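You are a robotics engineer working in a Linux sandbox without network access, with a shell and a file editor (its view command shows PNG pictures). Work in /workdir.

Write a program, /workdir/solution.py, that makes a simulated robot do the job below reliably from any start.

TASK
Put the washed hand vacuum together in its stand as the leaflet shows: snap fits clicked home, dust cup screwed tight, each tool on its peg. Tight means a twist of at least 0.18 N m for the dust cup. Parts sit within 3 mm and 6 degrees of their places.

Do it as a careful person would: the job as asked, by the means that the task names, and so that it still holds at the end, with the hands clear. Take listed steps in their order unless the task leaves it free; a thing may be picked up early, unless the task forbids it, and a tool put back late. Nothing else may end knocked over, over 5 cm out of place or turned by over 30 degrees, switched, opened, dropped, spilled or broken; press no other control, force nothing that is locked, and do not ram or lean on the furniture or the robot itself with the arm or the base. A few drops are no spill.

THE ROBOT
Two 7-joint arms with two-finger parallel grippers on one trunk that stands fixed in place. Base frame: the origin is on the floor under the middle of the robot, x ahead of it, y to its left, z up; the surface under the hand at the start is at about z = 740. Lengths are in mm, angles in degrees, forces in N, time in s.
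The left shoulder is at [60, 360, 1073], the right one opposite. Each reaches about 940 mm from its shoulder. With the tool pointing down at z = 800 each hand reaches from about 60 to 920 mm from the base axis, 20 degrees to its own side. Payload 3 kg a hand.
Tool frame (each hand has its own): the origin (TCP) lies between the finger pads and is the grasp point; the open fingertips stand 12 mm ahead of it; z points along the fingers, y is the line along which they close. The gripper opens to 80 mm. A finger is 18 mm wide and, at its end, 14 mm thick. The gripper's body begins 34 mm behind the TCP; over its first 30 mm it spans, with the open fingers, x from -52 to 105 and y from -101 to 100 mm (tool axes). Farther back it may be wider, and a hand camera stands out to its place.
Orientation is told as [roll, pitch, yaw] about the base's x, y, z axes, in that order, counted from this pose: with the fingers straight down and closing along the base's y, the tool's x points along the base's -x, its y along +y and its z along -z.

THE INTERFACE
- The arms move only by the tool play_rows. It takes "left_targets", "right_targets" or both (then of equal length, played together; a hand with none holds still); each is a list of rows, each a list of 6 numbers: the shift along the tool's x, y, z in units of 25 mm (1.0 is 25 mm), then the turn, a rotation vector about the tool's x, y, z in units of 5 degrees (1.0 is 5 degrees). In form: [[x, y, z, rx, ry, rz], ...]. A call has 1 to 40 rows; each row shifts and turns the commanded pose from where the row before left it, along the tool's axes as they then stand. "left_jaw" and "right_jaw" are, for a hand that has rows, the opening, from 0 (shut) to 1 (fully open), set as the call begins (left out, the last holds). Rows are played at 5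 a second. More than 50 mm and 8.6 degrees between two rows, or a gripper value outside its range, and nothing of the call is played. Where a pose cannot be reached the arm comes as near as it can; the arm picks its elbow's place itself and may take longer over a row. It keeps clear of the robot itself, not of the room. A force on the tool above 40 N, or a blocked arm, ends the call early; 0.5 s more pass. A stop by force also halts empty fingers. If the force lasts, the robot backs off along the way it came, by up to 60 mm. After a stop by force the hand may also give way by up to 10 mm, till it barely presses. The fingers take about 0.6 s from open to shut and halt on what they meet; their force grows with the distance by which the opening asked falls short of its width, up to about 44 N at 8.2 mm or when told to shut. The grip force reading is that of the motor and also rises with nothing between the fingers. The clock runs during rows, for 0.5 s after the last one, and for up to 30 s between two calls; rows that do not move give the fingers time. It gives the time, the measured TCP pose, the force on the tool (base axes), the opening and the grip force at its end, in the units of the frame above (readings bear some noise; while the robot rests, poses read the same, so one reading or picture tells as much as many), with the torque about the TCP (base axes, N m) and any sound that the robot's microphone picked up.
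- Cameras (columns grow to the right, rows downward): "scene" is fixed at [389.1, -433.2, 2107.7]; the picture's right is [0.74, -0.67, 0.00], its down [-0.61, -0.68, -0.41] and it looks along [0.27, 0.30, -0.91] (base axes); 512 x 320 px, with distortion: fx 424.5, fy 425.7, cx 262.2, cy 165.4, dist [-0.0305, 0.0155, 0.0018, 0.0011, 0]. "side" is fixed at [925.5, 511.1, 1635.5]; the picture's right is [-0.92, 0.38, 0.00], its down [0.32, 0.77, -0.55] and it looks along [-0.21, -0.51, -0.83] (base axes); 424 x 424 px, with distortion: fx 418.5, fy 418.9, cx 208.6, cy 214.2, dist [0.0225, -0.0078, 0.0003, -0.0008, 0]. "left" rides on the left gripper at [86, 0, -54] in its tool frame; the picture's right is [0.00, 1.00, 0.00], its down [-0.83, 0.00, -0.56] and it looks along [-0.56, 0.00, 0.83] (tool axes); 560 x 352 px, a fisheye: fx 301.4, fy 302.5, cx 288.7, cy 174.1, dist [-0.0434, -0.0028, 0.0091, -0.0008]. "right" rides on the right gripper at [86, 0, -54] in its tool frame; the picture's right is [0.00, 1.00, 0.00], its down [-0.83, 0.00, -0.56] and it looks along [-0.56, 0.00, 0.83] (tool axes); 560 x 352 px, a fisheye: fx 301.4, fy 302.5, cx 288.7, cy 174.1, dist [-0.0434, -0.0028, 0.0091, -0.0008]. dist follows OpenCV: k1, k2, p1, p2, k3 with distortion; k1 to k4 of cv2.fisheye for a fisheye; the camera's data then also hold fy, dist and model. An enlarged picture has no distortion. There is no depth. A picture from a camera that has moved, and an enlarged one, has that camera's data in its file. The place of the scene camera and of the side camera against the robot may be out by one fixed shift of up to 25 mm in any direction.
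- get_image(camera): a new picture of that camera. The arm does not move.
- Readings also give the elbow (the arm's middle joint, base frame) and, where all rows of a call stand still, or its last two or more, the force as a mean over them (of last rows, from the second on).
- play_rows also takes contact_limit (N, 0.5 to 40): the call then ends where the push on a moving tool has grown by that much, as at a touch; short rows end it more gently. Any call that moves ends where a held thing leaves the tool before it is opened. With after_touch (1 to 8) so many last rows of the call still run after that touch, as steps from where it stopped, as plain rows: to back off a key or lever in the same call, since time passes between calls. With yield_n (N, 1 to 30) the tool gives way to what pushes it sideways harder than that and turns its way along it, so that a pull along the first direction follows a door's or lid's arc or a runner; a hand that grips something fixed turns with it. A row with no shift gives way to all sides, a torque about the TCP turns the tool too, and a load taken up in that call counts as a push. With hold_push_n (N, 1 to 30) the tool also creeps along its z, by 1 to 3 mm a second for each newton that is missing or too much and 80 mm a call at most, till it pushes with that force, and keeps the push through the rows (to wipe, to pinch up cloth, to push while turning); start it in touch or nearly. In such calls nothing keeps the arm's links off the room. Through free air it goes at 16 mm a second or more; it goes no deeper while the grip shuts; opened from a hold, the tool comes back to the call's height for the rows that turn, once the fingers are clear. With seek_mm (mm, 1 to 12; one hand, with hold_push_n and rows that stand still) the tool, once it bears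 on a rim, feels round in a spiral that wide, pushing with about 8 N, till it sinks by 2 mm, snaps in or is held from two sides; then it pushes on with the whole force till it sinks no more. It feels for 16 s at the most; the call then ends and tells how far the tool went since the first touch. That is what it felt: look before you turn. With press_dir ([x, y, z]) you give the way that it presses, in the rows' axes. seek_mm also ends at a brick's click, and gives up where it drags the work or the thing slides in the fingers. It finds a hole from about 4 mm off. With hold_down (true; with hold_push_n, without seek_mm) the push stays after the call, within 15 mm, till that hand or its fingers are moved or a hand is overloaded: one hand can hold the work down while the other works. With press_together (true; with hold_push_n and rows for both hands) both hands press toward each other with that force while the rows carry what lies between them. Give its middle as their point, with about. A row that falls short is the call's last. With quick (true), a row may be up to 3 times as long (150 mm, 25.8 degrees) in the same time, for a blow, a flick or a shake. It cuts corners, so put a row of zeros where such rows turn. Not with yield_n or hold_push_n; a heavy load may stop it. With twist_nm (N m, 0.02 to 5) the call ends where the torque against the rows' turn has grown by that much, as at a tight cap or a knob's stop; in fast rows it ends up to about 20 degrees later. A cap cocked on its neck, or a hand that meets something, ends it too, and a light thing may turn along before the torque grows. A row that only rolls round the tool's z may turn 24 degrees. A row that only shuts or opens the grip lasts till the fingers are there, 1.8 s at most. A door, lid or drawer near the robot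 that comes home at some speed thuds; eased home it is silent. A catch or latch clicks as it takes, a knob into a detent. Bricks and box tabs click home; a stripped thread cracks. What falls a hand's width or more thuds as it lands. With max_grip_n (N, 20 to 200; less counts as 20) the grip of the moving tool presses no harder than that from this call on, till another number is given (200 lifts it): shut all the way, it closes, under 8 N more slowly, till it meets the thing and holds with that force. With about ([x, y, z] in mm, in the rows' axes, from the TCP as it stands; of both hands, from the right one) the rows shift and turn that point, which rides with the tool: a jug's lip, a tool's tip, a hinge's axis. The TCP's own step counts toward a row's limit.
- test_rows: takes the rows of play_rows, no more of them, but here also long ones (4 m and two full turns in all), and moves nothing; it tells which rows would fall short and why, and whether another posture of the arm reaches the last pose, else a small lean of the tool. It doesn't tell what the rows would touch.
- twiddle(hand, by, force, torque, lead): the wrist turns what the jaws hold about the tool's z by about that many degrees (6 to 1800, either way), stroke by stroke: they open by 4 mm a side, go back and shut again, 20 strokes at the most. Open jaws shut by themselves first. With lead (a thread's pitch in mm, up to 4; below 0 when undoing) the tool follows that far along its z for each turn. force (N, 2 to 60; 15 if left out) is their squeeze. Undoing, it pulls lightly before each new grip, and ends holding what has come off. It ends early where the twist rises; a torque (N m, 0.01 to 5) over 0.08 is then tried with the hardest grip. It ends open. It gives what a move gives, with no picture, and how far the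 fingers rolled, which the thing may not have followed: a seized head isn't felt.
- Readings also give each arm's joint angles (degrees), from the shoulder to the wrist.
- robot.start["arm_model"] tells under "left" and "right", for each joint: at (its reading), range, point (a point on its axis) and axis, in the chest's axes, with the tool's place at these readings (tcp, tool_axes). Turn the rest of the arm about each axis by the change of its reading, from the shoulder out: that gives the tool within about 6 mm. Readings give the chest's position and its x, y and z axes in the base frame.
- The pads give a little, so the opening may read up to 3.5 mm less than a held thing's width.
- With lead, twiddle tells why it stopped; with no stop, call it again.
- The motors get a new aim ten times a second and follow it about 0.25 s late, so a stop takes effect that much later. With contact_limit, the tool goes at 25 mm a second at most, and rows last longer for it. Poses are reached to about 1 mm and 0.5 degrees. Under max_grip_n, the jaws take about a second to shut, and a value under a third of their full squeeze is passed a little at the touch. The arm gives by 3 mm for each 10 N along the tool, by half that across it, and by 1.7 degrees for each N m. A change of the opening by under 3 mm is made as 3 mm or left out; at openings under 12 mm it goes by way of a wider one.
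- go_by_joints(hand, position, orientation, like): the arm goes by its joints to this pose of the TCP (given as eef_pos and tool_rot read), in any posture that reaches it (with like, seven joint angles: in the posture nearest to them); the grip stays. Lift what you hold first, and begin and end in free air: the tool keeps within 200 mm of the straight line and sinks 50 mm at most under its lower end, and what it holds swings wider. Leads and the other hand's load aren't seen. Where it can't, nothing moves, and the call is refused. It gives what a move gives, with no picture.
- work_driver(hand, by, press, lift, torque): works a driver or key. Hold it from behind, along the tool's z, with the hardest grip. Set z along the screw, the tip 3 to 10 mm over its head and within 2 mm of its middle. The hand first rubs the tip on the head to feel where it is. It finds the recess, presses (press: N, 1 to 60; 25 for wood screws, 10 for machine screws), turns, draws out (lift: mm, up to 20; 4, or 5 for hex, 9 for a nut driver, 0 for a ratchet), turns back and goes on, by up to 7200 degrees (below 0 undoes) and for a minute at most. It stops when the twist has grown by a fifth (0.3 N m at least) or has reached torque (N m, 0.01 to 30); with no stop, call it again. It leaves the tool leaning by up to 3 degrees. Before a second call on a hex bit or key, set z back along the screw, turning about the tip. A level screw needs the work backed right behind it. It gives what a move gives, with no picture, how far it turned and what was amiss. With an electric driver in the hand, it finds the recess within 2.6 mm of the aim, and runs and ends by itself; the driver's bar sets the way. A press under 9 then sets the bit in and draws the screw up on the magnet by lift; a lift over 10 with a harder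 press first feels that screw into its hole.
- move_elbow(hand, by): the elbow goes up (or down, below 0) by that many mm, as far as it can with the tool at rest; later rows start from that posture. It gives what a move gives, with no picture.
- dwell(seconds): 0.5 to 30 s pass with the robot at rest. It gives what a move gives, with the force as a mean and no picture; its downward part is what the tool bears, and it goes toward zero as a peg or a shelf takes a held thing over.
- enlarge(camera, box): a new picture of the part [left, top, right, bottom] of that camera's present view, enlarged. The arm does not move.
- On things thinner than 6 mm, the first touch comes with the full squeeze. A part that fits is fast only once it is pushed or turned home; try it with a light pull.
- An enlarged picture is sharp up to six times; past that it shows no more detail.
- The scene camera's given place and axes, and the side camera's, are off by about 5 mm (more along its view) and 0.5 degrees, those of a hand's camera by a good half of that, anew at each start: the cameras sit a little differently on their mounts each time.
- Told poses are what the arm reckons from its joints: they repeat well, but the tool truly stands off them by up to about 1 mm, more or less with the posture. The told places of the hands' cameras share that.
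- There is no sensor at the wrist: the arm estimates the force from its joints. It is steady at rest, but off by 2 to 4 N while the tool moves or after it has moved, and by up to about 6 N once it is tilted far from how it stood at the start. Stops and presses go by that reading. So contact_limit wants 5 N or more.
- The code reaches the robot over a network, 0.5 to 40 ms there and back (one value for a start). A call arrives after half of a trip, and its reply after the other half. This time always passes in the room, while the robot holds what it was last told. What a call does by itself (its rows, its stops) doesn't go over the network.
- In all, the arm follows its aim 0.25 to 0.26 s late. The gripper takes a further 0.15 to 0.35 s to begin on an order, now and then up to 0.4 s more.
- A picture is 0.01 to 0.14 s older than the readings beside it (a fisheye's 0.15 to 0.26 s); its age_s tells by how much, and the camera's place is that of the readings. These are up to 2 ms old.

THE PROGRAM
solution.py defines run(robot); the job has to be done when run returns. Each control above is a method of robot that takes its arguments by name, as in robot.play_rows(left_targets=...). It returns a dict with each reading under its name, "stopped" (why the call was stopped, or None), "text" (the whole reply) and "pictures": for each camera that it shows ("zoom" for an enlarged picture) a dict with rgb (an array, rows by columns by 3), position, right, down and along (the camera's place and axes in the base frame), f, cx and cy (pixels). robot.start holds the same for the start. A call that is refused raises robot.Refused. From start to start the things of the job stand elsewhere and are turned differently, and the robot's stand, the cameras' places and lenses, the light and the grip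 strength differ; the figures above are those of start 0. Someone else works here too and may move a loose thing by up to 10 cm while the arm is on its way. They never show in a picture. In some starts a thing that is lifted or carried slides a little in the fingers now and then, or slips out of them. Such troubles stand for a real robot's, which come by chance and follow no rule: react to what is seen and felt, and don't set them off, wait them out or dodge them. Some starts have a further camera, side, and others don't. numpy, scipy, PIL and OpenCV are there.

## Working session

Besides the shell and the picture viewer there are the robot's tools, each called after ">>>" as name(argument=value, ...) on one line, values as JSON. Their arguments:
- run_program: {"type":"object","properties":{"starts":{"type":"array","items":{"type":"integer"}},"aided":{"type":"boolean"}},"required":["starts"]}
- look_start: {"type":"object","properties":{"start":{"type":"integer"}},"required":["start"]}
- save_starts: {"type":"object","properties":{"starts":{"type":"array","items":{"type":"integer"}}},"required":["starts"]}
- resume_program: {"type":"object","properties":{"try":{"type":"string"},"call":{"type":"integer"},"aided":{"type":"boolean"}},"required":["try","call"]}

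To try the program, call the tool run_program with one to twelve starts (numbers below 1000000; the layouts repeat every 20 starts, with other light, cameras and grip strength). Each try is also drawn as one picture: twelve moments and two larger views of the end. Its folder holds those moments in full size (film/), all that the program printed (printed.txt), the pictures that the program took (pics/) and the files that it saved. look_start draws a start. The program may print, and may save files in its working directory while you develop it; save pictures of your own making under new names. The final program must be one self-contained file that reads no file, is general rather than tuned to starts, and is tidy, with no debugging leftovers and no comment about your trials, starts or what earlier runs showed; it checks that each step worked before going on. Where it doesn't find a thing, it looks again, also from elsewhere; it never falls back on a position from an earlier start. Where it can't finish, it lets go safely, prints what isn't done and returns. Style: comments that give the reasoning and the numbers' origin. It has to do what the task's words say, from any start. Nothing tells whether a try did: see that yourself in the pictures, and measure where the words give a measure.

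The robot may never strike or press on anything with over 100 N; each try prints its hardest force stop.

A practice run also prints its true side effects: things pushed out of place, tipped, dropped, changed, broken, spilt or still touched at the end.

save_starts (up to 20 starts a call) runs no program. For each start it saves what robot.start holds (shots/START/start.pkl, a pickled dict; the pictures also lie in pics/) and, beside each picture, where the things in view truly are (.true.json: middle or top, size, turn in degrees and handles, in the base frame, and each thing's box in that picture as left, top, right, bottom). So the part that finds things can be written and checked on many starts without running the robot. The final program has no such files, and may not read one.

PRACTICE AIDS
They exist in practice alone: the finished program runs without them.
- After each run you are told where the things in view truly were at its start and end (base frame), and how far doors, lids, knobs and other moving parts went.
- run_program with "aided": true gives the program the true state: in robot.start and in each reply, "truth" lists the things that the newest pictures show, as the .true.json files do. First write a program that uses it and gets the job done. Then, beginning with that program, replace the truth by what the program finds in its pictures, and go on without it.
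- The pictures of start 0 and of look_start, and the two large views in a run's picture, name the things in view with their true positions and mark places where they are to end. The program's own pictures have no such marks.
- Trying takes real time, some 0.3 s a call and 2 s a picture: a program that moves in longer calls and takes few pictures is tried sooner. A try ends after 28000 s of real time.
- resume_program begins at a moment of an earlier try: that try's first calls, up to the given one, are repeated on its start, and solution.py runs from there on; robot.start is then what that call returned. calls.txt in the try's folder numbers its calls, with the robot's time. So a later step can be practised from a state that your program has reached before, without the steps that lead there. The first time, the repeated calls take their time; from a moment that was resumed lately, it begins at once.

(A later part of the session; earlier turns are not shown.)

>>> run_program(starts=[35,38,31,20], aided=true)

```text
start 35: the program ran to its end; ended at 1678 s after 1012 calls; force stops 0; side effects: none; picture: runs/036_start35/film.png
truly, at the start (base frame, mm): battery pack middle [774.0, 433.0, 780.0], turned -81.0 degrees; sealing ring middle [706.0, 320.0, 760.0], turned -81.0 degrees; foam sleeve middle [648.0, 450.0, 764.0], turned -170.0 degrees; mesh strainer middle [582.0, 396.0, 768.0], turned 59.0 degrees; extension tube middle [642.0, -179.0, 796.0], turned 55.0 degrees; crevice nozzle middle [685.0, -235.0, 788.0], turned 140.0 degrees; dusting brush middle [595.0, -311.0, 772.0], turned -179.0 degrees; mattress nozzle middle [600.0, -254.0, 775.0], turned 118.0 degrees; motor unit middle [713.0, 389.0, 770.0], turned -52.0 degrees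; pleated filter middle [797.0, 374.0, 758.0], turned 172.0 degrees; dust cup middle [784.0, -177.0, 782.0], turned -84.0 degrees; nose cone middle [799.0, -249.0, 765.0], turned -148.0 degrees; vacuum stand middle [728.0, 70.0, 763.0], turned -90.0 degrees; nozzle tray middle [705.0, -235.0, 745.0], turned -84.0 degrees; vacuum parts tray middle [698.0, 369.0, 751.0], turned -81.0 degrees; vacuum leaflet middle [993.0, 75.0, 873.0], turned -90.0 degrees
truly, at the end (base frame, mm): battery pack middle [728.0, 166.0, 794.0], turned -93.0 degrees; sealing ring middle [728.0, 166.0, 876.0], turned -23.0 degrees; foam sleeve middle [729.0, 166.0, 906.0], turned 160.0 degrees; mesh strainer middle [730.0, 166.0, 911.0], turned 75.0 degrees; extension tube middle [642.0, -179.0, 796.0], turned 55.0 degrees; crevice nozzle middle [671.0, -232.0, 788.0], turned 154.0 degrees; dusting brush middle [595.0, -311.0, 772.0], turned -179.0 degrees; mattress nozzle middle [600.0, -254.0, 775.0], turned 118.0 degrees; motor unit middle [728.0, 166.0, 859.0], turned 168.0 degrees; pleated filter middle [728.0, 166.0, 908.0], turned 100.0 degrees; dust cup middle [612.0, 353.0, 770.0], turned 134.0 degrees; nose cone middle [799.0, -249.0, 765.0], turned -148.0 degrees; vacuum parts tray middle [698.0, 369.0, 751.0], turned -81.0 degrees
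the motor isn't where it was
the ring isn't in the fingers as it should be
the strainer slipped out of the fingers
the strainer isn't where it was
the cup slipped out of the fingers
the cup isn't where it was
the cup isn't where it was
the cup isn't where it was
Not done: the cup isn't in its place; the cone isn't in its place; the mattress isn't in its place; the brush isn't in its place; the crevice isn't in its place; the tube isn't in its place; the cup isn't screwed tight

start 38: the program ran to its end; ended at 3926 s after 2204 calls; force stops 0; side effects: none; picture: runs/036_start38/film.png
truly, at the start (base frame, mm): battery pack middle [798.0, 293.0, 780.0], turned -98.0 degrees; sealing ring middle [700.0, 205.0, 760.0], turned -98.0 degrees; foam sleeve middle [629.0, 280.0, 764.0], turned 157.0 degrees; mesh strainer middle [616.0, 217.0, 768.0], turned -98.0 degrees; extension tube middle [720.0, -250.0, 796.0], turned 93.0 degrees; crevice nozzle middle [582.0, -231.0, 782.0], turned 22.0 degrees; dusting brush middle [672.0, -420.0, 772.0], turned -74.0 degrees; mattress nozzle middle [635.0, -328.0, 775.0], turned -10.0 degrees; motor unit middle [717.0, 330.0, 770.0], turned 4.0 degrees; pleated filter middle [817.0, 200.0, 758.0], turned 69.0 degrees; dust cup middle [800.0, -270.0, 770.0], turned 88.0 degrees; nose cone middle [813.0, -416.0, 765.0], turned -20.0 degrees; nozzle tray middle [728.0, -342.0, 745.0], turned -90.0 degrees; vacuum parts tray middle [707.0, 255.0, 751.0], turned -98.0 degrees; vacuum stand middle [728.0, -30.0, 763.0], turned -90.0 degrees
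truly, at the end (base frame, mm): battery pack middle [728.0, 65.0, 794.0], turned -129.0 degrees; sealing ring middle [728.0, 65.0, 876.0], turned -129.0 degrees; foam sleeve middle [728.0, 66.0, 906.0], turned 104.0 degrees; mesh strainer middle [728.0, 66.0, 911.0], turned 72.0 degrees; extension tube middle [728.0, -5.0, 810.0], turned -134.0 degrees; crevice nozzle middle [728.0, -50.0, 802.0], turned 90.0 degrees; dusting brush middle [728.0, -95.0, 786.0], turned 16.0 degrees; mattress nozzle middle [728.0, -140.0, 789.0], turned -90.0 degrees; motor unit middle [728.0, 65.0, 859.0], turned 170.0 degrees; pleated filter middle [728.0, 65.0, 908.0], turned 72.0 degrees; dust cup middle [728.0, 65.0, 914.0], turned 78.0 degrees; nose cone middle [728.0, 65.0, 960.0], turned 11.0 degrees; nozzle tray middle [728.0, -342.0, 745.0], turned -90.0 degrees
the motor isn't where it was
go_by_joints was refused: it found no way there; nothing moved
no hand can get at the filter
the strainer slipped out of the fingers
the strainer isn't to be seen
the cup isn't to be seen
the cup isn't to be seen
the cup slipped out of the fingers
the mattress slipped out of the fingers
the brush slipped out of the fingers
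the fingers closed to 0 mm on the mattress
the crevice slipped out of the fingers
the tube slipped out of the fingers
The vacuum is put together.

start 31: the program ran to its end; ended at 1641 s after 934 calls; force stops 0; side effects: none; picture: runs/036_start31/film.png
truly, at the start (base frame, mm): battery pack middle [737.0, 226.0, 780.0], turned -88.0 degrees; sealing ring middle [655.0, 123.0, 760.0], turned -88.0 degrees; foam sleeve middle [568.0, 90.0, 764.0], turned 4.0 degrees; mesh strainer middle [564.0, 149.0, 768.0], turned -139.0 degrees; extension tube middle [652.0, -415.0, 796.0], turned 122.0 degrees; crevice nozzle middle [596.0, -355.0, 788.0], turned -122.0 degrees; dusting brush middle [573.0, -426.0, 772.0], turned 75.0 degrees; mattress nozzle middle [538.0, -327.0, 775.0], turned -168.0 degrees; motor unit middle [652.0, 223.0, 787.0], turned -88.0 degrees; pleated filter middle [719.0, 161.0, 758.0], turned 51.0 degrees; dust cup middle [751.0, -385.0, 770.0], turned 72.0 degrees; nose cone middle [736.0, -463.0, 765.0], turned -92.0 degrees; nozzle tray middle [653.0, -410.0, 745.0], turned -92.0 degrees; vacuum stand middle [678.0, -130.0, 763.0], turned -90.0 degrees; vacuum parts tray middle [653.0, 173.0, 751.0], turned -88.0 degrees; vacuum leaflet middle [953.0, -215.0, 873.0], turned -91.0 degrees
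truly, at the end (base frame, mm): battery pack middle [678.0, -35.0, 794.0], turned -111.0 degrees; sealing ring middle [677.0, -36.0, 876.0], turned -97.0 degrees; foam sleeve middle [677.0, -36.0, 906.0], turned -33.0 degrees; mesh strainer middle [678.0, -36.0, 911.0], turned -161.0 degrees; extension tube middle [678.0, -105.0, 810.0], turned -66.0 degrees; crevice nozzle middle [678.0, -150.0, 802.0], turned 91.0 degrees; dusting brush middle [678.0, -195.0, 786.0], turned 106.0 degrees; mattress nozzle middle [678.0, -239.0, 789.0], turned -90.0 degrees; motor unit middle [678.0, -35.0, 859.0], turned -111.0 degrees; pleated filter middle [678.0, -35.0, 908.0], turned 123.0 degrees; dust cup middle [678.0, -35.0, 914.0], turned -100.0 degrees; nose cone middle [678.0, -35.0, 960.0], turned -106.0 degrees; nozzle tray middle [653.0, -410.0, 745.0], turned -92.0 degrees
the cone isn't where it was
the cone slipped out of the fingers
the mattress slipped out of the fingers
the crevice slipped out of the fingers
the tube slipped out of the fingers
The vacuum is put together.

start 20: the program ran to its end; ended at 2501 s after 1404 calls; force stops 0; side effects: none; picture: runs/036_start20/film.png
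truly, at the start (base frame, mm): battery pack middle [825.0, 358.0, 780.0], turned 67.0 degrees; sealing ring middle [761.0, 222.0, 760.0], turned -84.0 degrees; foam sleeve middle [666.0, 312.0, 764.0], turned -84.0 degrees; mesh strainer middle [664.0, 200.0, 768.0], turned -160.0 degrees; extension tube middle [819.0, -249.0, 796.0], turned -167.0 degrees; crevice nozzle middle [785.0, -319.0, 788.0], turned -13.0 degrees; dusting brush middle [717.0, -256.0, 772.0], turned 91.0 degrees; mattress nozzle middle [891.0, -448.0, 769.0], turned -29.0 degrees; motor unit middle [728.0, 305.0, 770.0], turned 150.0 degrees; pleated filter middle [830.0, 263.0, 758.0], turned -5.0 degrees; dust cup middle [846.0, -307.0, 771.0], turned 98.0 degrees; nose cone middle [652.0, -302.0, 765.0], turned -91.0 degrees; vacuum stand middle [778.0, -30.0, 763.0], turned -90.0 degrees; vacuum parts tray middle [756.0, 271.0, 751.0], turned -84.0 degrees; nozzle tray middle [753.0, -330.0, 745.0], turned -90.0 degrees; vacuum leaflet middle [1049.0, -108.0, 873.0], turned -82.0 degrees
truly, at the end (base frame, mm): battery pack middle [778.0, 66.0, 794.0], turned 38.0 degrees; sealing ring middle [778.0, 66.0, 876.0], turned -100.0 degrees; foam sleeve middle [778.0, 66.0, 906.0], turned -111.0 degrees; mesh strainer middle [778.0, 67.0, 911.0], turned -175.0 degrees; extension tube middle [824.0, -180.0, 752.0], turned -68.0 degrees; crevice nozzle middle [656.0, -100.0, 782.0], turned 30.0 degrees; dusting brush middle [717.0, -256.0, 772.0], turned 91.0 degrees; mattress nozzle middle [891.0, -448.0, 769.0], turned -29.0 degrees; motor unit middle [778.0, 66.0, 859.0], turned 137.0 degrees; pleated filter middle [778.0, 66.0, 908.0], turned 79.0 degrees; dust cup middle [846.0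, -307.0, 771.0], turned 98.0 degrees; nose cone middle [652.0, -302.0, 765.0], turned -91.0 degrees
the motor isn't where it was
the strainer slipped out of the fingers
The foam isn't in its place any more.
the tube slipped out of the fingers
The strainer isn't in its place any more.
the strainer isn't where it was
The foam isn't in its place any more.
the foam isn't to be seen
the foam isn't to be seen
the foam isn't to be seen
the foam isn't to be seen
Not done: the foam isn't in its place; the strainer isn't in its place; the cup isn't in its place; the cone isn't in its place; the mattress isn't in its place; the brush isn't in its place; the crevice isn't in its place; the tube isn't in its place; the cup isn't screwed tight
```

```bash
cd /workdir && cat > ev.sh <<'E'
#!/bin/bash
# ev.sh RUN [from-line] [to-line] : events, fits (best of consecutive), map errors
python - "$@" <<'P'
import sys,re,numpy as np
a=int(sys.argv[2]) if len(sys.argv)>2 else 0; b=int(sys.argv[3]) if len(sys.argv)>3 else 10**9
out=[]
for n,l in enumerate(open(f'runs/{sys.argv[1]}/log.txt'),1):
    if not a<=n<=b: continue
    l=l.rstrip()
    m=re.match(r'   fit (\d+) (\w+) share (\S+) at (\[.*?\]) tilt (\S+)(?:.*truth (\[.*?\]) (\d+) err (\[.*?\]))?',l)
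    if m:
        e=np.linalg.norm(eval(m[8])) if m[8] else -1
        out.append(f"  f{m[1]} {m[2][:4]} {m[3]} e{e:.0f}"+(f" @{[round(x) for x in eval(m[4])]}/{float(m[5]):.0f} T{[round(x) for x in eval(m[6])] if m[6] else ''}/{m[7]}".replace(', ',',') if (e>4 or m[7] and abs(float(m[5])-int(m[7]))>6) and float(m[3])>.33 else ''))
        if len(out)>1 and out[-2].startswith('  f') and len(out[-2])<200: out[-2:]=[out[-2]+';'+out[-1][1:]]
    elif l.startswith('   map'):
        m=re.match(r'   map (\w+) (\[.*?\]) (\d+) (\[.*?\])',l)
        if m and np.linalg.norm(eval(m[4]))>4: out.append(l)
    elif l[:2] in('>>','!!','##') or 'REFUSED' in l:
        if not re.match('>> (search|recover|check_seated|press)',l): out.append(f'{n} '+re.sub(r' cpu \d+','',l)[:130].replace(', ',','))
print('\n'.join(out))
P
E
chmod +x ev.sh; grep -n "CHAOS drop strainer" runs/036_start20/log.txt; ./ev.sh 036_start20 $(grep -n "CHAOS drop strainer" runs/036_start20/log.txt | cut -d: -f1) | head -70
```

```text
432:## CHAOS drop strainer [661.3, 200.6, 924.8]
432 ## CHAOS drop strainer [661.3,200.6,924.8]
433 !! TROUBLE in insert the strainer slipped out of the fingers
434 !! TROUBLE in install the strainer slipped out of the fingers
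441 >> survey
  f82 cup 0.61 e1; f83 cup 0.49 e1; f84 stra 0.59 e2
497 >> secure foam
  f85 foam 0.77 e2; f86 foam 0.57 e4 @[778,66,910]/4 T[778,66,906]/0; f87 foam 0.52 e3 @[779,66,908]/15 T[778,66,906]/0; f88 foam 0.14 e31; f89 foam 0.18 e37; f90 foam 0.77 e3; f91 foam 0.56 e6 @[778,66,912]/5 T[778,66,906]/0
  f92 foam 0.57 e2 @[779,65,907]/7 T[778,66,906]/0; f93 foam 0.23 e28; f94 foam 0.20 e39
516 >> tamp foam
  f95 foam 0.79 e2; f96 foam 0.79 e3; f97 foam 0.62 e2; f98 foam 0.27 e29; f99 foam 0.39 e40 @[777,66,946]/15 T[779,66,906]/0; f100 foam 0.80 e3; f101 foam 0.63 e2; f102 foam 0.80 e3; f103 foam 0.22 e40
  f104 foam 0.22 e39
541 >> tamp foam
  f105 foam 0.78 e3; f106 foam 0.78 e3; f107 foam 0.61 e2; f108 foam 0.26 e29; f109 foam 0.38 e41 @[777,66,946]/15 T[779,66,906]/0; f110 foam 0.68 e2; f111 foam 0.77 e5 @[778,66,911]/0 T[779,66,906]/0
  f112 foam 0.77 e4; f113 foam 0.20 e28; f114 foam 0.31 e41
   map foam [778.1, 66.4, 910.7] 0 [-0.9, 0.4, 4.7]
583 >> install foam
584 >> take foam cost 0.2 rise 48 72 grasp [0.0,0.0,36.0,0.0,0.0,-1.0]
  f115 foam 0.80 e5 @[780,66,911]/0 T[779,66,906]/0; f116 foam 0.80 e5 @[780,66,911]/0 T[779,66,906]/0; f117 foam 0.80 e5 @[780,66,911]/0 T[779,66,906]/0; f118 foam 0.87 e6 @[780,66,959]/0 T[778,66,954]/0
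603 >> insert left
  f119 foam 0.87 e5 @[778,67,976]/0 T[776,67,971]/0; f120 filt 0.53 e4; f121 foam 0.87 e6 @[781,65,952]/0 T[780,65,947]/0; f122 filt 0.59 e4 @[782,65,910]/0 T[778,66,908]/0; f123 foam 0.88 e5 @[781,65,942]/4 T[779,65,937]/4
618 >> secure foam left
  f124 foam 0.71 e4; f125 foam 0.67 e4 @[781,66,908]/6 T[778,66,906]/0; f126 foam 0.47 e6 @[782,66,910]/14 T[778,66,906]/0; f127 foam 0.23 e35; f128 foam 0.25 e42
624 >> install strainer
625 >> take strainer cost 0.3 rise 130 72 grasp [-1.04,0.0,39.91,0.17,0.0,-0.98]
  f129 stra 0.61 e3; f130 stra 0.61 e5 @[667,200,772]/1 T[663,200,768]/0; f131 stra 0.58 e4 @[665,201,772]/1 T[663,200,768]/0; f132 stra 0.64 e5 @[664,201,904]/5 T[663,201,899]/0
639 >> insert left
  f133 stra 0.63 e5 @[780,66,984]/0 T[779,66,979]/5; f134 foam 0.80 e4 @[779,66,910]/0 T[778,66,906]/0; f135 stra 0.68 e5 @[779,66,960]/0 T[778,66,956]/5; f136 foam 0.83 e5 @[779,66,911]/0 T[778,66,906]/0
655 >> secure strainer left
  f137 stra 0.68 e4 @[779,67,915]/0 T[778,67,911]/0; f138 stra 0.63 e4 @[780,66,915]/2 T[778,67,911]/0; f139 stra 0.35 e28 @[779,66,939]/2 T[778,67,911]/0; f140 stra 0.44 e39 @[784,66,949]/8 T[778,67,911]/0
660 >> install cup
661 >> take crevice cost 0.3 rise 130 130 grasp [0.0,0.0,76.0,0.0,0.0,-1.0]
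  f141 crev 0.77 e2; f142 crev 0.83 e2; f143 crev 0.77 e2; f144 crev 0.97 e1
680 >> put_down right
  f145 crev 0.91 e1
688 >> take tube cost 0.0 rise 130 130 grasp [0.0,0.0,78.0,0.0,0.0,-1.0]
  f146 tube 0.90 e1; f147 tube 0.85 e1; f148 tube 0.87 e1
704 ## CHAOS drop tube [819.0,-248.3,924.2]
705 !! TROUBLE in take the tube slipped out of the fingers
706 !! TROUBLE in install the tube slipped out of the fingers
714 >> survey
  f149 cup 0.54 e1; f150 cup 0.58 e1
763 >> secure strainer
  f151 stra 0.67 e5 @[780,64,915]/2 T[778,67,911]/0; f152 stra 0.66 e5 @[780,64,915]/3 T[778,67,911]/0; f153 stra 0.34 e23 @[780,66,934]/7 T[778,67,911]/0; f154 stra 0.41 e40 @[779,67,951]/7 T[778,67,911]/0
  f155 stra 0.65 e5 @[777,66,916]/6 T[778,67,911]/0; f156 stra 0.65 e5 @[777,66,916]/6 T[778,67,911]/0; f157 stra 0.54 e7 @[777,67,918]/5 T[778,67,911]/0; f158 stra 0.37 e39 @[783,65,950]/19 T[778,67,911]/0
784 >> tamp strainer
  f159 stra 0.66 e5 @[780,64,915]/3 T[778,67,911]/0; f160 stra 0.67 e5 @[780,64,915]/4 T[778,67,911]/0; f161 stra 0.50 e39 @[776,66,950]/31 T[778,67,911]/0; f162 stra 0.46 e34 @[780,65,945]/3 T[778,67,911]/0
  f163 stra 0.63 e7 @[778,65,918]/3 T[778,67,911]/0; f164 stra 0.63 e7 @[778,65,918]/3 T[778,67,911]/0; f165 stra 0.69 e5 @[779,66,916]/0 T[778,67,911]/0; f166 stra 0.29 e35
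807 >> tamp strainer
  f167 stra 0.66 e5 @[780,64,915]/3 T[778,67,911]/0; f168 stra 0.66 e5 @[780,64,915]/3 T[778,67,911]/0; f169 stra 0.51 e39 @[776,66,950]/31 T[778,67,911]/0; f170 stra 0.46 e34 @[780,65,945]/2 T[778,67,911]/0
  f171 stra 0.66 e6 @[778,68,917]/5 T[778,67,911]/0; f172 stra 0.71 e6 @[779,67,917]/1 T[778,67,911]/0; f173 stra 0.66 e6 @[778,68,917]/6 T[778,67,911]/0; f174 stra 0.31 e37
   map strainer [777.9, 67.5, 916.8] 5 [-0.1, 0.5, 5.8]
850 >> install strainer
851 >> take strainer cost 0.4 rise 48 72 grasp [-1.04,0.0,39.91,0.17,0.0,-0.98]
  f175 stra 0.44 e6 @[777,65,916]/5 T[778,67,911]/0
858 !! TROUBLE in take the strainer isn't where it was
859 !! TROUBLE in install the strainer isn't where it was
867 >> survey
  f176 stra 0.14 e706; f177 cup 0.49 e1; f178 cup 0.46 e1; f179 stra 0.21 e705; f180 stra 0.22 e309
925 >> secure strainer
  f181 stra 0.71 e1 @[778,67,912]/8 T[778,67,911]/0; f182 stra 0.71 e1 @[778,67,912]/8 T[778,67,911]/0; f183 stra 0.44 e19 @[778,67,930]/22 T[778,67,911]/0; f184 stra 0.32 e41; f185 stra 0.54 e5 @[779,64,915]/6 T[778,67,911]/0
  f186 stra 0.54 e6 @[778,64,916]/7 T[778,67,911]/0; f187 stra 0.34 e19 @[779,64,930]/18 T[778,67,911]/0; f188 stra 0.23 e35
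946 >> tamp strainer
  f189 stra 0.67 e6 @[780,64,915]/3 T[778,67,911]/0; f190 stra 0.67 e6 @[780,64,915]/3 T[778,67,911]/0; f191 stra 0.50 e39 @[776,66,950]/31 T[778,67,911]/0; f192 stra 0.47 e35 @[780,65,945]/2 T[778,67,911]/0
  f193 stra 0.65 e4 @[781,64,913]/4 T[778,67,911]/0; f194 stra 0.66 e5 @[780,65,915]/8 T[778,67,911]/0; f195 stra 0.44 e16 @[780,65,927]/16 T[778,67,911]/0; f196 stra 0.31 e32
968 >> tamp strainer
  f197 stra 0.67 e6 @[780,64,915]/3 T[778,67,911]/0; f198 stra 0.67 e6 @[780,64,915]/3 T[778,67,911]/0; f199 stra 0.37 e23 @[780,65,934]/4 T[778,67,911]/0; f200 stra 0.46 e35 @[780,65,946]/2 T[778,67,911]/0
  f201 stra 0.66 e8 @[779,65,918]/3 T[778,67,911]/0; f202 stra 0.60 e7 @[779,66,918]/5 T[778,67,911]/0; f203 stra 0.58 e5 @[780,68,916]/3 T[778,67,911]/0; f204 stra 0.35 e41 @[779,65,952]/2 T[778,67,911]/0
992 >> secure foam
  f205 foam 0.79 e2; f206 foam 0.00 e10; f207 foam 0.35 e27 @[779,63,933]/27 T[778,66,906]/0; f208 foam 0.29 e31; f209 foam 0.38 e50 @[778,60,956]/9 T[778,66,906]/0; f210 foam 0.88 e7 @[781,66,899]/2 T[778,66,906]/0
  f211 foam 0.00 e10; f212 foam 0.46 e27 @[784,65,933]/20 T[778,66,906]/0; f213 foam 0.43 e27 @[784,66,932]/19 T[778,66,906]/0; f214 foam 0.32 e46; f215 cup 0.66 e0; f216 cup 0.55 e0; f217 stra 0.16 e593
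```

```bash
cd /workdir && sed -n '516,528p;784,796p' runs/036_start20/log.txt | grep -v "go_b\|fit" | cut -c1-150; echo; ./ev.sh 036_start35 | sed -n '/install ring/,$p' | head -90
```

```text
>> tamp foam cpu 124
439 play l n4 [777.2, 66.2, 972.5] [0.0, 0.1, -40.0] F [1.2, 0.7, -0.4] Tz 0.3 w 27.0 0.1 
441 play l n3 [777.6, 66.0, 966.3] [0.0, 0.1, -30.4] F [0.7, 1.2, 1.5] Tz 0.44 w 27.0 0.0 
442 play l n4 [777.3, 66.0, 945.9] [0.0, 0.1, -30.4] F [-0.7, 1.2, 1.5] Tz 0.5 w 27.0 0.0 
443 play l n12 [777.7, 66.0, 936.1] [0.0, 0.0, -30.4] F [0.0, 3.9, 7.0] Tz 0.43 w 27.0 0.0 
>> press left foam cpu 124
444 play l n4 [777.8, 65.8, 933.7] [0.0, 0.0, -30.4] F [1.2, 2.7, 6.5] Tz 0.29 w 27.0 0.1 
445 play l n4 [778.1, 66.7, 932.1] [0.0, 0.1, -30.4] F [1.6, 0.1, 2.7] Tz 0.24 w 27.0 0.1 
446 play l n4 [778.3, 66.6, 929.9] [0.0, 0.0, -30.4] F [1.7, 0.8, 7.9] Tz 0.26 w 27.0 0.1 
447 play l n4 [777.6, 65.5, 931.6] [0.0, 0.0, -30.4] F [0.8, 1.3, 4.3] Tz 0.14 w 27.0 0.0 
448 play l n5 [777.8, 65.9, 957.2] [0.0, 0.1, -30.4] F [0.3, 1.6, -0.2] Tz 0.21 w 27.0 0.1 
449 play l n4 [777.8, 65.9, 957.2] [0.0, 0.1, -30.4] F [0.5, 1.5, -0.2] Tz 0.21 w 40.0 0.1 
>> tamp strainer cpu 234
640 play l n4 [781.3, 67.5, 982.9] [0.0, 0.1, -119.9] F [2.1, 1.2, -0.3] Tz 0.33 w 0.0 34.0 
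643 play l n3 [779.5, 65.7, 979.2] [0.0, 0.0, -16.5] F [1.5, 0.9, -1.2] Tz 0.19 w 0.0 34.0 
644 play l n4 [779.5, 65.7, 959.0] [0.0, 0.0, -16.5] F [0.5, 2.1, -1.0] Tz 0.48 w 0.0 34.0 
645 play l n13 [780.0, 65.0, 945.7] [0.0, -0.1, -16.5] F [1.8, 2.6, 4.7] Tz 0.5 w 0.0 34.2 
>> press left strainer cpu 234
646 play l n4 [780.1, 64.9, 945.7] [0.0, -0.1, -16.4] F [1.4, 3.0, 6.5] Tz 0.5 w 0.0 34.1 
647 play l n4 [779.7, 65.8, 945.8] [0.0, 0.0, -16.5] F [2.1, 1.6, 1.4] Tz 0.43 w 0.0 33.7 
648 play l n5 [780.3, 64.7, 974.0] [0.0, 0.0, -16.5] F [1.4, 3.0, 0.3] Tz 0.3 w 0.0 33.7 
649 play l n4 [780.3, 64.7, 974.0] [0.0, 0.0, -16.5] F [1.5, 2.9, 0.4] Tz 0.3 w 40.0 0.0 

274 >> install ring
275 >> take ring cost 1.0 rise 130 72 grasp [0.0,0.0,5.5,0.0,0.0,-1.0]
  f41 ring 0.87 e1; f42 ring 0.89 e2; f43 ring 0.83 e1; f44 ring 0.16 e130; f45 ring 0.18 e130; f46 ring 0.11 e129; f47 ring 0.12 e120; f48 ring 0.12 e121; f49 ring 0.13 e120
308 !! TROUBLE in take the ring isn't in the fingers as it should be
309 !! TROUBLE in install the ring isn't in the fingers as it should be
317 >> survey
  f50 ring 0.85 e2
364 >> secure motor
  f51 moto 0.68 e2; f52 moto 0.68 e2
388 >> install ring
389 >> take ring cost 1.6 rise 130 72 grasp [1.04,0.0,5.41,-0.17,0.0,-0.98]
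  f53 ring 0.83 e2; f54 ring 0.82 e2; f55 ring 0.79 e2; f56 ring 0.83 e2
407 >> insert left
  f57 ring 0.86 e2; f58 moto 0.69 e2; f59 ring 0.85 e1; f60 moto 0.72 e2; f61 ring 0.92 e2
421 >> secure ring left
  f62 ring 0.90 e2; f63 ring 0.90 e2
424 >> install filter
425 >> check_ends filter
  f64 filt 0.74 e1
431 >> take filter cost 2.6 rise 130 48 grasp [5.64,0.0,26.05,-0.94,0.0,-0.34]
  f65 filt 0.80 e2; f66 filt 0.78 e2; f67 filt 0.79 e2; f68 filt 0.77 e2
446 >> insert left
  f69 filt 0.80 e1; f70 moto 0.68 e1; f71 filt 0.71 e1; f72 moto 0.87 e1
468 >> secure filter left
  f73 filt 0.81 e1; f74 filt 0.81 e1
471 >> install foam
472 >> take foam cost 0.1 rise 130 72 grasp [0.0,0.0,36.0,0.0,0.0,-1.0]
  f75 foam 0.86 e2; f76 foam 0.94 e1; f77 foam 0.88 e1; f78 foam 0.82 e2
487 >> insert left
  f79 foam 0.89 e2; f80 filt 0.65 e2; f81 foam 0.86 e3; f82 filt 0.65 e2; f83 foam 0.89 e2
504 >> secure foam left
  f84 foam 0.88 e2; f85 foam 0.77 e2; f86 foam 0.75 e2; f87 foam 0.28 e31; f88 foam 0.40 e49 @[726,165,955]/7 T[729,166,906]/0
510 >> install strainer
511 >> take strainer cost 0.2 rise 130 72 grasp [0.0,0.0,40.0,0.0,0.0,-1.0]
  f89 stra 0.73 e2; f90 stra 0.74 e2; f91 stra 0.73 e2
527 ## CHAOS drop strainer [581.3,393.7,882.3]
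528 !! TROUBLE in take the strainer slipped out of the fingers
529 !! TROUBLE in install the strainer slipped out of the fingers
536 >> survey
  f92 stra 0.23 e1226; f93 stra 0.51 e8 @[611,632,753]/88 T[608,631,760]/90; f94 stra 0.50 e8 @[612,633,753]/85 T[608,631,760]/90
593 >> secure foam
  f95 foam 0.88 e3; f96 foam 0.73 e3; f97 foam 0.30 e18; f98 foam 0.27 e29; f99 foam 0.31 e42
   map strainer [612.5, 632.7, 753.1] 85 [4.5, 1.7, -6.9]
620 >> install strainer
621 >> check_ends strainer
  f100 stra 0.59 e7 @[609,633,753]/68 T[608,631,760]/90; f101 stra 0.61 e8 @[609,633,753]/67 T[608,631,760]/90; f102 stra 0.55 e8 @[608,633,753]/113 T[608,631,760]/90
628 >> take strainer cost 1.1 rise 165 72 grasp [-2.05,0.0,39.64,0.34,0.0,-0.94]
  f103 stra 0.45 e11 @[608,639,753]/76 T[608,631,760]/90
634 !! TROUBLE in take the strainer isn't where it was
635 !! TROUBLE in install the strainer isn't where it was
642 >> survey
  f104 stra 0.23 e140; f105 stra 0.23 e1229; f106 stra 0.13 e1218
698 >> secure strainer
  f107 stra 0.43 e503 @[727,163,901]/7 T[608,631,760]/90; f108 stra 0.24 e508; f109 stra 0.22 e513; f110 stra 0.32 e517; f111 stra 0.35 e505 @[727,164,912]/1 T[608,631,760]/90; f112 stra 0.38 e505 @[728,166,914]/8 T[608,631,760]/90
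  f113 stra 0.22 e513; f114 stra 0.27 e511; f115 stra 0.35 e42 @[603,590,760]/84 T[608,631,760]/90; f116 stra 0.57 e1; f117 stra 0.50 e1
792 >> install strainer
793 >> check_ends strainer
  f118 stra 0.57 e1; f119 stra 0.58 e1; f120 stra 0.68 e2
802 >> take strainer cost 1.4 rise 130 72 grasp [-3.86,0.0,38.6,0.64,0.0,-0.77]
  f121 stra 0.70 e3; f122 stra 0.72 e3; f123 stra 0.69 e3; f124 stra 0.86 e2
816 >> insert left
  f125 stra 0.79 e3; f126 foam 0.88 e3; f127 stra 0.80 e3; f128 foam 0.90 e3
832 >> secure strainer left
  f129 stra 0.80 e3; f130 stra 0.55 e11 @[728,164,922]/5 T[730,166,911]/0; f131 stra 0.52 e25 @[728,164,935]/1 T[730,166,911]/0; f132 stra 0.56 e36 @[726,163,946]/14 T[730,166,911]/0
837 >> install cup
838 >> take cup cost 0.5 rise 130 100 grasp [-2.05,0.0,55.64,0.34,0.0,-0.94]
  f133 cup 0.72 e1; f134 cup 0.78 e1; f135 cup 0.69 e1
858 ## CHAOS drop cup [782.6,-176.6,885.8]
859 !! TROUBLE in take the cup slipped out of the fingers
860 !! TROUBLE in install the cup slipped out of the fingers
868 >> survey
  f136 crev 0.89 e1; f137 cup 0.65 e1; f138 cup 0.52 e1
920 >> secure strainer
  f139 stra 0.63 e2 @[728,166,911]/8 T[730,166,911]/0; f140 stra 0.64 e3; f141 stra 0.32 e25; f142 stra 0.27 e33; f143 stra 0.68 e2; f144 stra 0.72 e1; f145 stra 0.40 e24 @[728,169,935]/12 T[730,166,911]/0
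  f146 stra 0.37 e36 @[730,168,947]/10 T[730,166,911]/0
958 >> install cup
959 >> take cup cost 3.9 rise 130 130 grasp [4.6,0.0,14.14,-0.77,0.0,0.64]
  f147 cup 0.52 e1; f148 cup 0.67 e1; f149 cup 0.57 e1; f150 cup 0.78 e1
979 >> put_down right
  f151 cup 0.77 e2
990 >> take cup cost 1.1 rise 130 100 grasp [-3.86,0.0,54.6,0.64,0.0,-0.77]
  f152 cup 0.53 e1; f153 cup 0.50 e2; f154 cup 0.41 e1
1005 !! TROUBLE in take the cup isn't where it was
1006 !! TROUBLE in install the cup isn't where it was
1015 >> survey
  f155 cup 0.54 e1; f156 cup 0.44 e1; f157 cup 0.58 e1; f158 cup 0.56 e0
1074 >> secure strainer
  f159 stra 0.63 e2; f160 stra 0.62 e2; f161 stra 0.30 e26; f162 stra 0.31 e35
1100 >> install cup
1101 >> take cup cost 1.2 rise 130 100 grasp [-3.86,0.0,54.6,0.64,0.0,-0.77]
```

```bash
cd /workdir && sed -n '286,302p' runs/036_start35/log.txt | grep -v "go_b\|fit" | cut -c1-150; ./ev.sh 036_start38 | sed -n '/install filter/,/install mattress/p' | grep -v "TROUBLE in install" | cut -c1-230 | head -90
```

```text
241 play l n10 [706.3, 319.2, 763.1] [0.0, 0.2, 0.1] F [0.6, 0.3, 0.9] Tz 0.1 w 59.2 0.1 
242 play l n4 [706.2, 319.2, 763.1] [0.0, 0.2, 0.1] F [0.4, 0.1, 0.7] Tz 0.08 w 49.2 0.1 
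243 play l n4 [706.2, 319.2, 763.2] [0.0, 0.2, 0.1] F [0.4, 0.2, 0.7] Tz 0.09 w 54.2 0.0 
244 play l n4 [706.2, 319.2, 763.2] [0.0, 0.2, 0.1] F [0.5, 0.1, 0.9] Tz 0.08 w 48.2 0.1 
245 play l n4 [706.2, 319.2, 763.1] [0.0, 0.2, 0.1] F [0.5, 0.2, 0.9] Tz 0.11 w 54.2 0.1 
246 play l n4 [706.2, 319.2, 763.2] [0.0, 0.2, 0.1] F [0.4, 0.2, 0.8] Tz 0.09 w 48.5 0.1 
247 play l n4 [706.2, 319.2, 763.1] [0.0, 0.2, 0.1] F [0.5, 0.2, 0.7] Tz 0.1 w 54.5 0.0 
248 play l n4 [706.2, 319.2, 763.1] [0.0, 0.2, 0.1] F [0.5, 0.1, 0.8] Tz 0.11 w 48.5 0.0 
249 play l n4 [706.2, 319.2, 763.1] [0.0, 0.2, 0.1] F [0.4, 0.0, 0.9] Tz 0.1 w 54.5 0.0 
250 play l n4 [706.3, 319.2, 763.2] [0.0, 0.2, 0.1] F [0.4, 0.0, 0.7] Tz 0.08 w 48.5 0.0 
251 play l n4 [706.2, 319.2, 763.2] [0.0, 0.2, 0.1] F [0.5, 0.2, 0.9] Tz 0.09 w 54.5 0.0 
252 play l n4 [706.2, 319.2, 763.2] [0.0, 0.2, 0.1] F [0.3, 0.0, 0.8] Tz 0.1 w 48.0 2.2 
253 play l n4 [706.2, 319.2, 763.2] [0.0, 0.2, 0.1] F [0.7, 0.2, 0.8] Tz 0.1 w 54.0 0.1 
254 play l n4 [706.2, 319.2, 763.1] [0.0, 0.2, 0.1] F [0.5, 0.2, 0.6] Tz 0.09 w 48.2 0.7 
255 play l n10 [706.5, 319.1, 776.5] [0.0, 0.2, 0.1] F [1.0, 0.3, -3.2] Tz 0.19 w 48.2 0.8 
256 play l n9 [705.8, 319.1, 893.0] [0.0, 0.0, 0.1] F [0.5, 2.8, -1.4] Tz 0.0 w 48.0 0.0 
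332 >> install filter
333 >> check_ends filter
  f53 filt 0.69 e4
338 >> take filter cost 3.7 rise 130 48 grasp [6.0,0.0,24.0,-1.0,0.0,-0.0]
  f54 filt 0.74 e1; f55 filt 0.73 e1; f56 filt 0.65 e2; f57 filt 0.66 e1
353 >> insert left
355 301 go_by_joints REFUSED go_by_joints was refused: it found no way there; nothing moved {'hand': 'left','position': [741.56031055
356 !! TROUBLE in insert go_by_joints was refused: it found no way there; nothing moved
360 >> put_down left
  f58 filt 0.60 e1
373 >> survey
  f59 cone 0.77 e2; f60 cup 0.48 e3; f61 cup 0.42 e2; f62 filt 0.51 e2; f63 filt 0.50 e2; f64 foam 0.86 e1; f65 cup 0.24 e3; f66 cup 0.46 e2; f67 cup 0.34 e2
462 >> secure ring
  f68 ring 0.88 e2; f69 ring 0.32 e13; f70 foam 0.93 e2; f71 cup 0.32 e2
544 >> install filter
545 >> check_ends filter
  f72 filt 0.55 e3
562 >> survey
  f73 cup 0.47 e2; f74 cup 0.46 e2
610 >> secure ring
  f75 ring 0.74 e2; f76 ring 0.35 e14 @[727,65,890]/1 T[728,66,876]/0; f77 ring 0.72 e2; f78 ring 0.34 e15 @[727,65,891]/1 T[728,66,876]/0
621 >> tamp ring
  f79 ring 0.81 e3; f80 ring 0.35 e13 @[726,64,889]/5 T[728,66,876]/0
659 >> install filter
660 >> check_ends filter
  f81 filt 0.70 e4
665 >> take filter cost 4.6 rise 130 72 grasp [-6.0,0.0,24.0,1.0,0.0,-0.0]
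  f82 filt 0.73 e3; f83 filt 0.73 e4; f84 filt 0.61 e3; f85 filt 0.71 e3
680 >> insert left
  f86 filt 0.66 e2; f87 filt 0.68 e2; f88 moto 0.69 e2
702 >> secure filter left
  f89 filt 0.75 e2; f90 filt 0.20 e11
705 >> install foam
706 >> take foam cost 0.1 rise 130 72 grasp [0.0,0.0,36.0,0.0,0.0,-1.0]
  f91 foam 0.88 e2; f92 foam 0.94 e3; f93 foam 0.69 e2; f94 foam 0.68 e2
726 >> insert left
  f95 foam 0.80 e3; f96 filt 0.58 e2; f97 foam 0.77 e2; f98 filt 0.58 e2; f99 foam 0.77 e3
742 >> secure foam left
  f100 foam 0.82 e3; f101 foam 0.67 e3; f102 foam 0.68 e3; f103 foam 0.27 e30; f104 foam 0.33 e42
748 >> install strainer
749 >> take strainer cost 0.2 rise 130 72 grasp [0.0,0.0,40.0,0.0,0.0,-1.0]
  f105 stra 0.70 e2; f106 stra 0.74 e3; f107 stra 0.71 e2; f108 stra 0.78 e3
763 >> insert left
768 ## CHAOS drop strainer [671.9,154.8,948.6]
769 !! TROUBLE in insert the strainer slipped out of the fingers
777 >> survey
  f109 cup 0.51 e2; f110 cup 0.45 e3; f111 stra 0.69 e2; f112 stra 0.48 e2; f113 cup 0.40 e3; f114 cup 0.51 e2; f115 cup 0.41 e3
855 >> secure foam
  f116 foam 0.72 e1; f117 foam 0.70 e1; f118 foam 0.33 e17; f119 foam 0.30 e27; f120 foam 0.31 e40; f121 stra 0.75 e2; f122 stra 0.43 e2; f123 cup 0.28 e4; f124 stra 0.60 e4 @[634,180,763]/88 T[636,182,766]/90
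  f125 stra 0.45 e5 @[634,180,763]/88 T[636,182,766]/90; f126 stra 0.33 e12
   map ring [726.3, 62.0, 875.7] 0 [-1.7, -4.0, -0.3]
968 >> install strainer
976 >> survey
  f127 cone 0.75 e2; f128 cup 0.46 e2; f129 cup 0.40 e2; f130 stra 0.70 e1; f131 stra 0.67 e1; f132 cup 0.31 e3; f133 cup 0.45 e2; f134 cup 0.43 e1
1053 >> secure foam
  f135 foam 0.76 e4; f136 foam 0.70 e2; f137 foam 0.70 e3; f138 foam 0.17 e30; f139 foam 0.22 e40; f140 foam 0.75 e1; f141 foam 0.73 e1; f142 foam 0.66 e3; f143 foam 0.28 e31; f144 foam 0.30 e41; f145 stra 0.30 e9
  f146 stra 0.27 e6; f147 stra 0.72 e2; f148 stra 0.58 e3
   map ring [726.3, 62.0, 875.7] 0 [-1.7, -4.0, -0.3]
1148 >> install strainer
1149 >> check_ends strainer
  f149 stra 0.70 e3; f150 stra 0.70 e3; f151 stra 0.61 e5 @[636,178,768]/87 T[636,182,766]/90
1157 >> take strainer cost 1.7 rise 130 72 grasp [-3.86,0.0,38.6,0.64,0.0,-0.77]
  f152 stra 0.66 e3; f153 stra 0.70 e3; f154 stra 0.61 e3; f155 stra 0.77 e3
1173 >> insert left
  f156 stra 0.75 e3; f157 foam 0.80 e2; f158 stra 0.80 e3; f159 foam 0.86 e2
1191 >> secure strainer left
  f160 stra 0.75 e2; f161 stra 0.50 e10 @[727,65,921]/5 T[728,65,911]/0; f162 stra 0.47 e24 @[726,65,935]/5 T[728,65,911]/0; f163 stra 0.41 e32 @[725,65,943]/4 T[728,65,911]/0
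1196 >> install cup
1204 >> survey
  f164 cup 0.32 e2; f165 cup 0.53 e2; f166 cup 0.40 e2; f167 cup 0.24 e3
1261 >> secure cup
  f168 cup 0.17 e373; f169 cup 0.14 e378; f170 cup 0.18 e384; f171 cup 0.18 e387; f172 cup 0.17 e393; f173 cup 0.22 e372; f174 cup 0.19 e377; f175 cup 0.22 e382; f176 cup 0.20 e388; f177 cup 0.26 e390
  f178 cup 0.13 e909
1346 >> install cup
1355 >> survey
  f179 cup 0.58 e1; f180 cup 0.50 e3
1403 >> secure strainer
  f181 stra 0.70 e1; f182 stra 0.70 e1; f183 stra 0.33 e24; f184 stra 0.39 e35 @[728,64,946]/4 T[728,65,911]/0
1435 >> install cup
1436 >> take cup cost 2.7 rise 130 100 grasp [5.91,0.0,51.04,-0.98,0.0,-0.17]
  f185 cup 0.59 e2; f186 cup 0.57 e3; f187 cup 0.56 e3; f188 cup 0.72 e2
1456 >> insert right
1461 ## CHAOS drop cup [808.3,-236.5,915.2]
1462 !! TROUBLE in insert the cup slipped out of the fingers
1472 >> survey
  f189 cup 0.59 e1; f190 cup 0.49 e1
1520 >> secure strainer
  f191 stra 0.67 e2 @[728,66,913]/8 T[728,65,911]/0; f192 stra 0.67 e3 @[728,66,914]/8 T[728,65,911]/0; f193 stra 0.39 e18 @[729,65,929]/19 T[728,65,911]/0; f194 stra 0.29 e34; f195 stra 0.73 e1; f196 stra 0.70 e3 @[729,65,913]/8 
  f197 stra 0.39 e24 @[728,65,935]/3 T[728,65,911]/0; f198 stra 0.43 e33 @[728,66,944]/2 T[728,65,911]/0
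1553 >> install cup
```

```bash
cd /workdir && sed -n '349,356p' runs/036_start38/log.txt | cut -c1-420; sed -n '544,556p' runs/036_start38/log.txt | cut -c1-200;  ./ev.sh 036_start38 | sed -n '/install mattress/,$p' | grep -v "TROUBLE in install" | cut -c1-200 | head -48
```

```text
296 play l n4 [816.5, 204.1, 762.5] [0.0, -0.9, -109.0] F [-1.2, -0.7, 0.2] Tz -0.14 w 23.8 27.3 
297 play l n10 [816.3, 204.3, 776.3] [0.0, -0.9, -109.0] F [1.8, 0.6, 0.7] Tz -0.22 w 23.8 26.8 
298 play l n9 [816.5, 204.6, 892.7] [0.0, -0.9, -109.0] F [-1.1, -1.2, 0.6] Tz -0.16 w 23.8 26.8 
   fit 57 filter share 0.66 at [815.4, 201.4, 887.0] tilt 90.8 moved [0.3, 0.7, 0.2] 0.2 deg | truth [815.0, 201.0, 888.0] 90 err [0.4, 0.4, -1.0]
>> insert left cpu 111
300 go_b l n0 [816.2, 203.9, 979.0] [-0.1, -0.9, -109.0] F [0.0, -0.6, 0.4] Tz -0.15 w 23.8 27.0 
301 go_by_joints REFUSED go_by_joints was refused: it found no way there; nothing moved {'hand': 'left', 'position': [741.5603105542674, 108.0809289800062, 933.256700632375], 'orientation': [-49.87028511802457, -0.20600955149006162, -20.434105014981252], 'like': [-8.135168206311427, 50.75396924257997, 26.00093921631419, 73.76338220273233, 30.92547295701057, 71.18590712269258, -23.33871592006922]}
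!! TROUBLE in insert go_by_joints was refused: it found no way there; nothing moved
>> install filter cpu 234
>> check_ends filter cpu 234
489 go_b r n0 [575.0, -366.7, 1054.8] [-0.7, 0.1, -0.4] F [-0.6, 0.1, -0.2] Tz -0.11 w 80.0 0.0 
490 go_b r n0 [420.0, -419.7, 1059.8] [0.0, 0.0, 0.1] F [-1.0, 0.7, -1.5] Tz -0.27 w 80.0 0.0 
491 play r n3 [420.4, -419.3, 1059.8] [-0.1, 0.2, 0.1] F [-1.4, 0.7, -1.4] Tz -0.27 w 80.0 0.1 
492 go_b l n0 [564.5, 355.7, 1101.4] [-0.5, 0.2, 21.4] F [0.7, -1.1, 0.9] Tz -0.15 w 79.6 0.0 
493 go_b l n0 [684.6, 235.1, 1089.5] [-0.1, 0.5, 41.6] F [-1.2, 1.6, 2.0] Tz -0.13 w 79.6 0.0 
494 go_b l n0 [742.1, 72.9, 1030.6] [-0.1, -0.1, 60.3] F [-0.7, 0.6, 0.1] Tz -0.01 w 79.6 0.1 
495 play l n3 [742.6, 73.2, 1030.6] [-0.1, 0.0, 60.2] F [-2.5, 1.0, -1.8] Tz -0.03 w 79.6 0.0 
   fit 72 filter share 0.55 at [814.7, 200.5, 754.8] tilt 88.7 moved [-0.7, 1.7, 0.1] 0.8 deg | truth [815.0, 200.0, 758.0] 90 err [-0.3, 0.5, -3.2]
!! TROUBLE in install no hand can get at the filter
>> recover cpu 257
497 play r n4 [420.2, -420.0, 1060.0] [-0.1, 0.2, 0.1] F [0.0, 2.2, -0.8] Tz -0.16 w 80.0 0.0 
1697 >> install mattress
1698 >> take mattress cost 0.3 rise 130 130 grasp [0.0,0.0,62.0,0.0,0.0,-1.0]
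  f227 matt 0.71 e2; f228 matt 0.70 e2; f229 matt 0.62 e2
1714 ## CHAOS drop mattress [634.2,-329.0,917.6]
1715 !! TROUBLE in take the mattress slipped out of the fingers
1723 >> survey
  f230 matt 0.79 e2; f231 matt 0.65 e2
1771 >> secure cone
  f232 cone 0.65 e2; f233 cone 0.66 e2
   map motor [724.1, 65.9, 861.5] 0 [-3.9, 0.9, 2.5]
1799 >> install mattress
1800 >> take brush cost 0.0 rise 130 130 grasp [0.0,0.0,46.0,0.0,0.0,-1.0]
  f234 brus 0.82 e1; f235 brus 0.88 e2; f236 brus 0.81 e2
1820 ## CHAOS drop brush [672.5,-419.6,918.3]
1821 !! TROUBLE in take the brush slipped out of the fingers
1829 >> survey
1871 >> secure cone
  f237 cone 0.63 e6 @[732,61,962]/0 T[728,65,960]/0; f238 cone 0.63 e6 @[732,61,962]/0 T[728,65,960]/0; f239 cone 0.70 e7 @[721,65,961]/0 T[728,65,960]/0; f240 cone 0.18 e11
1887 >> tamp cone
  f241 cone 0.66 e5 @[730,69,962]/0 T[728,65,960]/0; f242 cone 0.22 e12; f243 cone 0.61 e7 @[725,58,962]/0 T[728,65,960]/0; f244 cone 0.28 e8
1916 >> tamp cone
  f245 cone 0.67 e5 @[730,69,962]/0 T[728,65,960]/0; f246 cone 0.23 e11; f247 cone 0.65 e5 @[726,69,962]/0 T[728,65,960]/0; f248 cone 0.65 e5 @[726,69,962]/0 T[728,65,960]/0
   map motor [724.1, 65.9, 861.5] 0 [-3.9, 0.9, 2.5]
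   map cone [725.7, 68.7, 961.5] 0 [-2.3, 3.7, 1.5]
1962 >> install mattress
1963 >> take brush cost 0.1 rise 130 130 grasp [-1.04,0.0,45.91,0.17,0.0,-0.98]
  f249 brus 0.81 e2; f250 brus 0.89 e4 @[672,-419,776]/0 T[672,-419,772]/0; f251 brus 0.64 e4 @[672,-419,776]/0 T[672,-419,772]/0; f252 brus 0.90 e4 @[671,-420,906]/0 T[672,-420,902]/0
1981 >> put_down right
  f253 brus 0.82 e4
1990 >> take mattress cost 8.9 rise 130 130 grasp [-5.91,0.0,10.96,0.98,0.0,0.17]
  f254 matt 0.77 e4; f255 matt 0.78 e5 @[677,-349,762]/100 T[679,-349,758]/99; f256 matt 0.78 e5 @[677,-349,763]/100 T[679,-349,758]/99; f257 matt 0.74 e6 @[677,-348,892]/100 T[679,-348,887]/99
2003 >> put_down right
  f258 matt 0.77 e5 @[756,-343,888]/98 T[756,-345,883]/97
2012 >> take mattress cost 6.4 rise 130 130 grasp [11.64,0.0,57.05,-0.94,0.0,-0.34]
  f259 matt 0.76 e5 @[756,-348,761]/99 T[756,-345,758]/99; f260 matt 0.79 e5 @[757,-349,761]/99 T[756,-345,758]/99; f261 matt 0.76 e5 @[756,-349,762]/99 T[756,-345,758]/99
2025 !! TROUBLE in take the fingers closed to 0 mm on the mattress
2035 >> survey
2077 >> secure cone
  f262 cone 0.59 e4; f263 cone 0.59 e4; f264 cone 0.65 e3; f265 cone 0.65 e3
   map motor [724.1, 65.9, 861.5] 0 [-3.9, 0.9, 2.5]
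2109 >> install mattress
2110 >> take mattress cost 7.2 rise 130 130 grasp [11.64,0.0,57.05,-0.94,0.0,-0.34]
  f266 matt 0.76 e3; f267 matt 0.79 e3; f268 matt 0.77 e3; f269 matt 0.75 e3
2129 >> put_down right
  f270 matt 0.81 e3
2140 >> take mattress cost 0.4 rise 130 130 grasp [-0.0,-1.04,61.91,0.0,0.17,-0.98]
  f271 matt 0.68 e1; f272 matt 0.75 e2; f273 matt 0.71 e2; f274 matt 0.76 e3
2154 >> insert right
```

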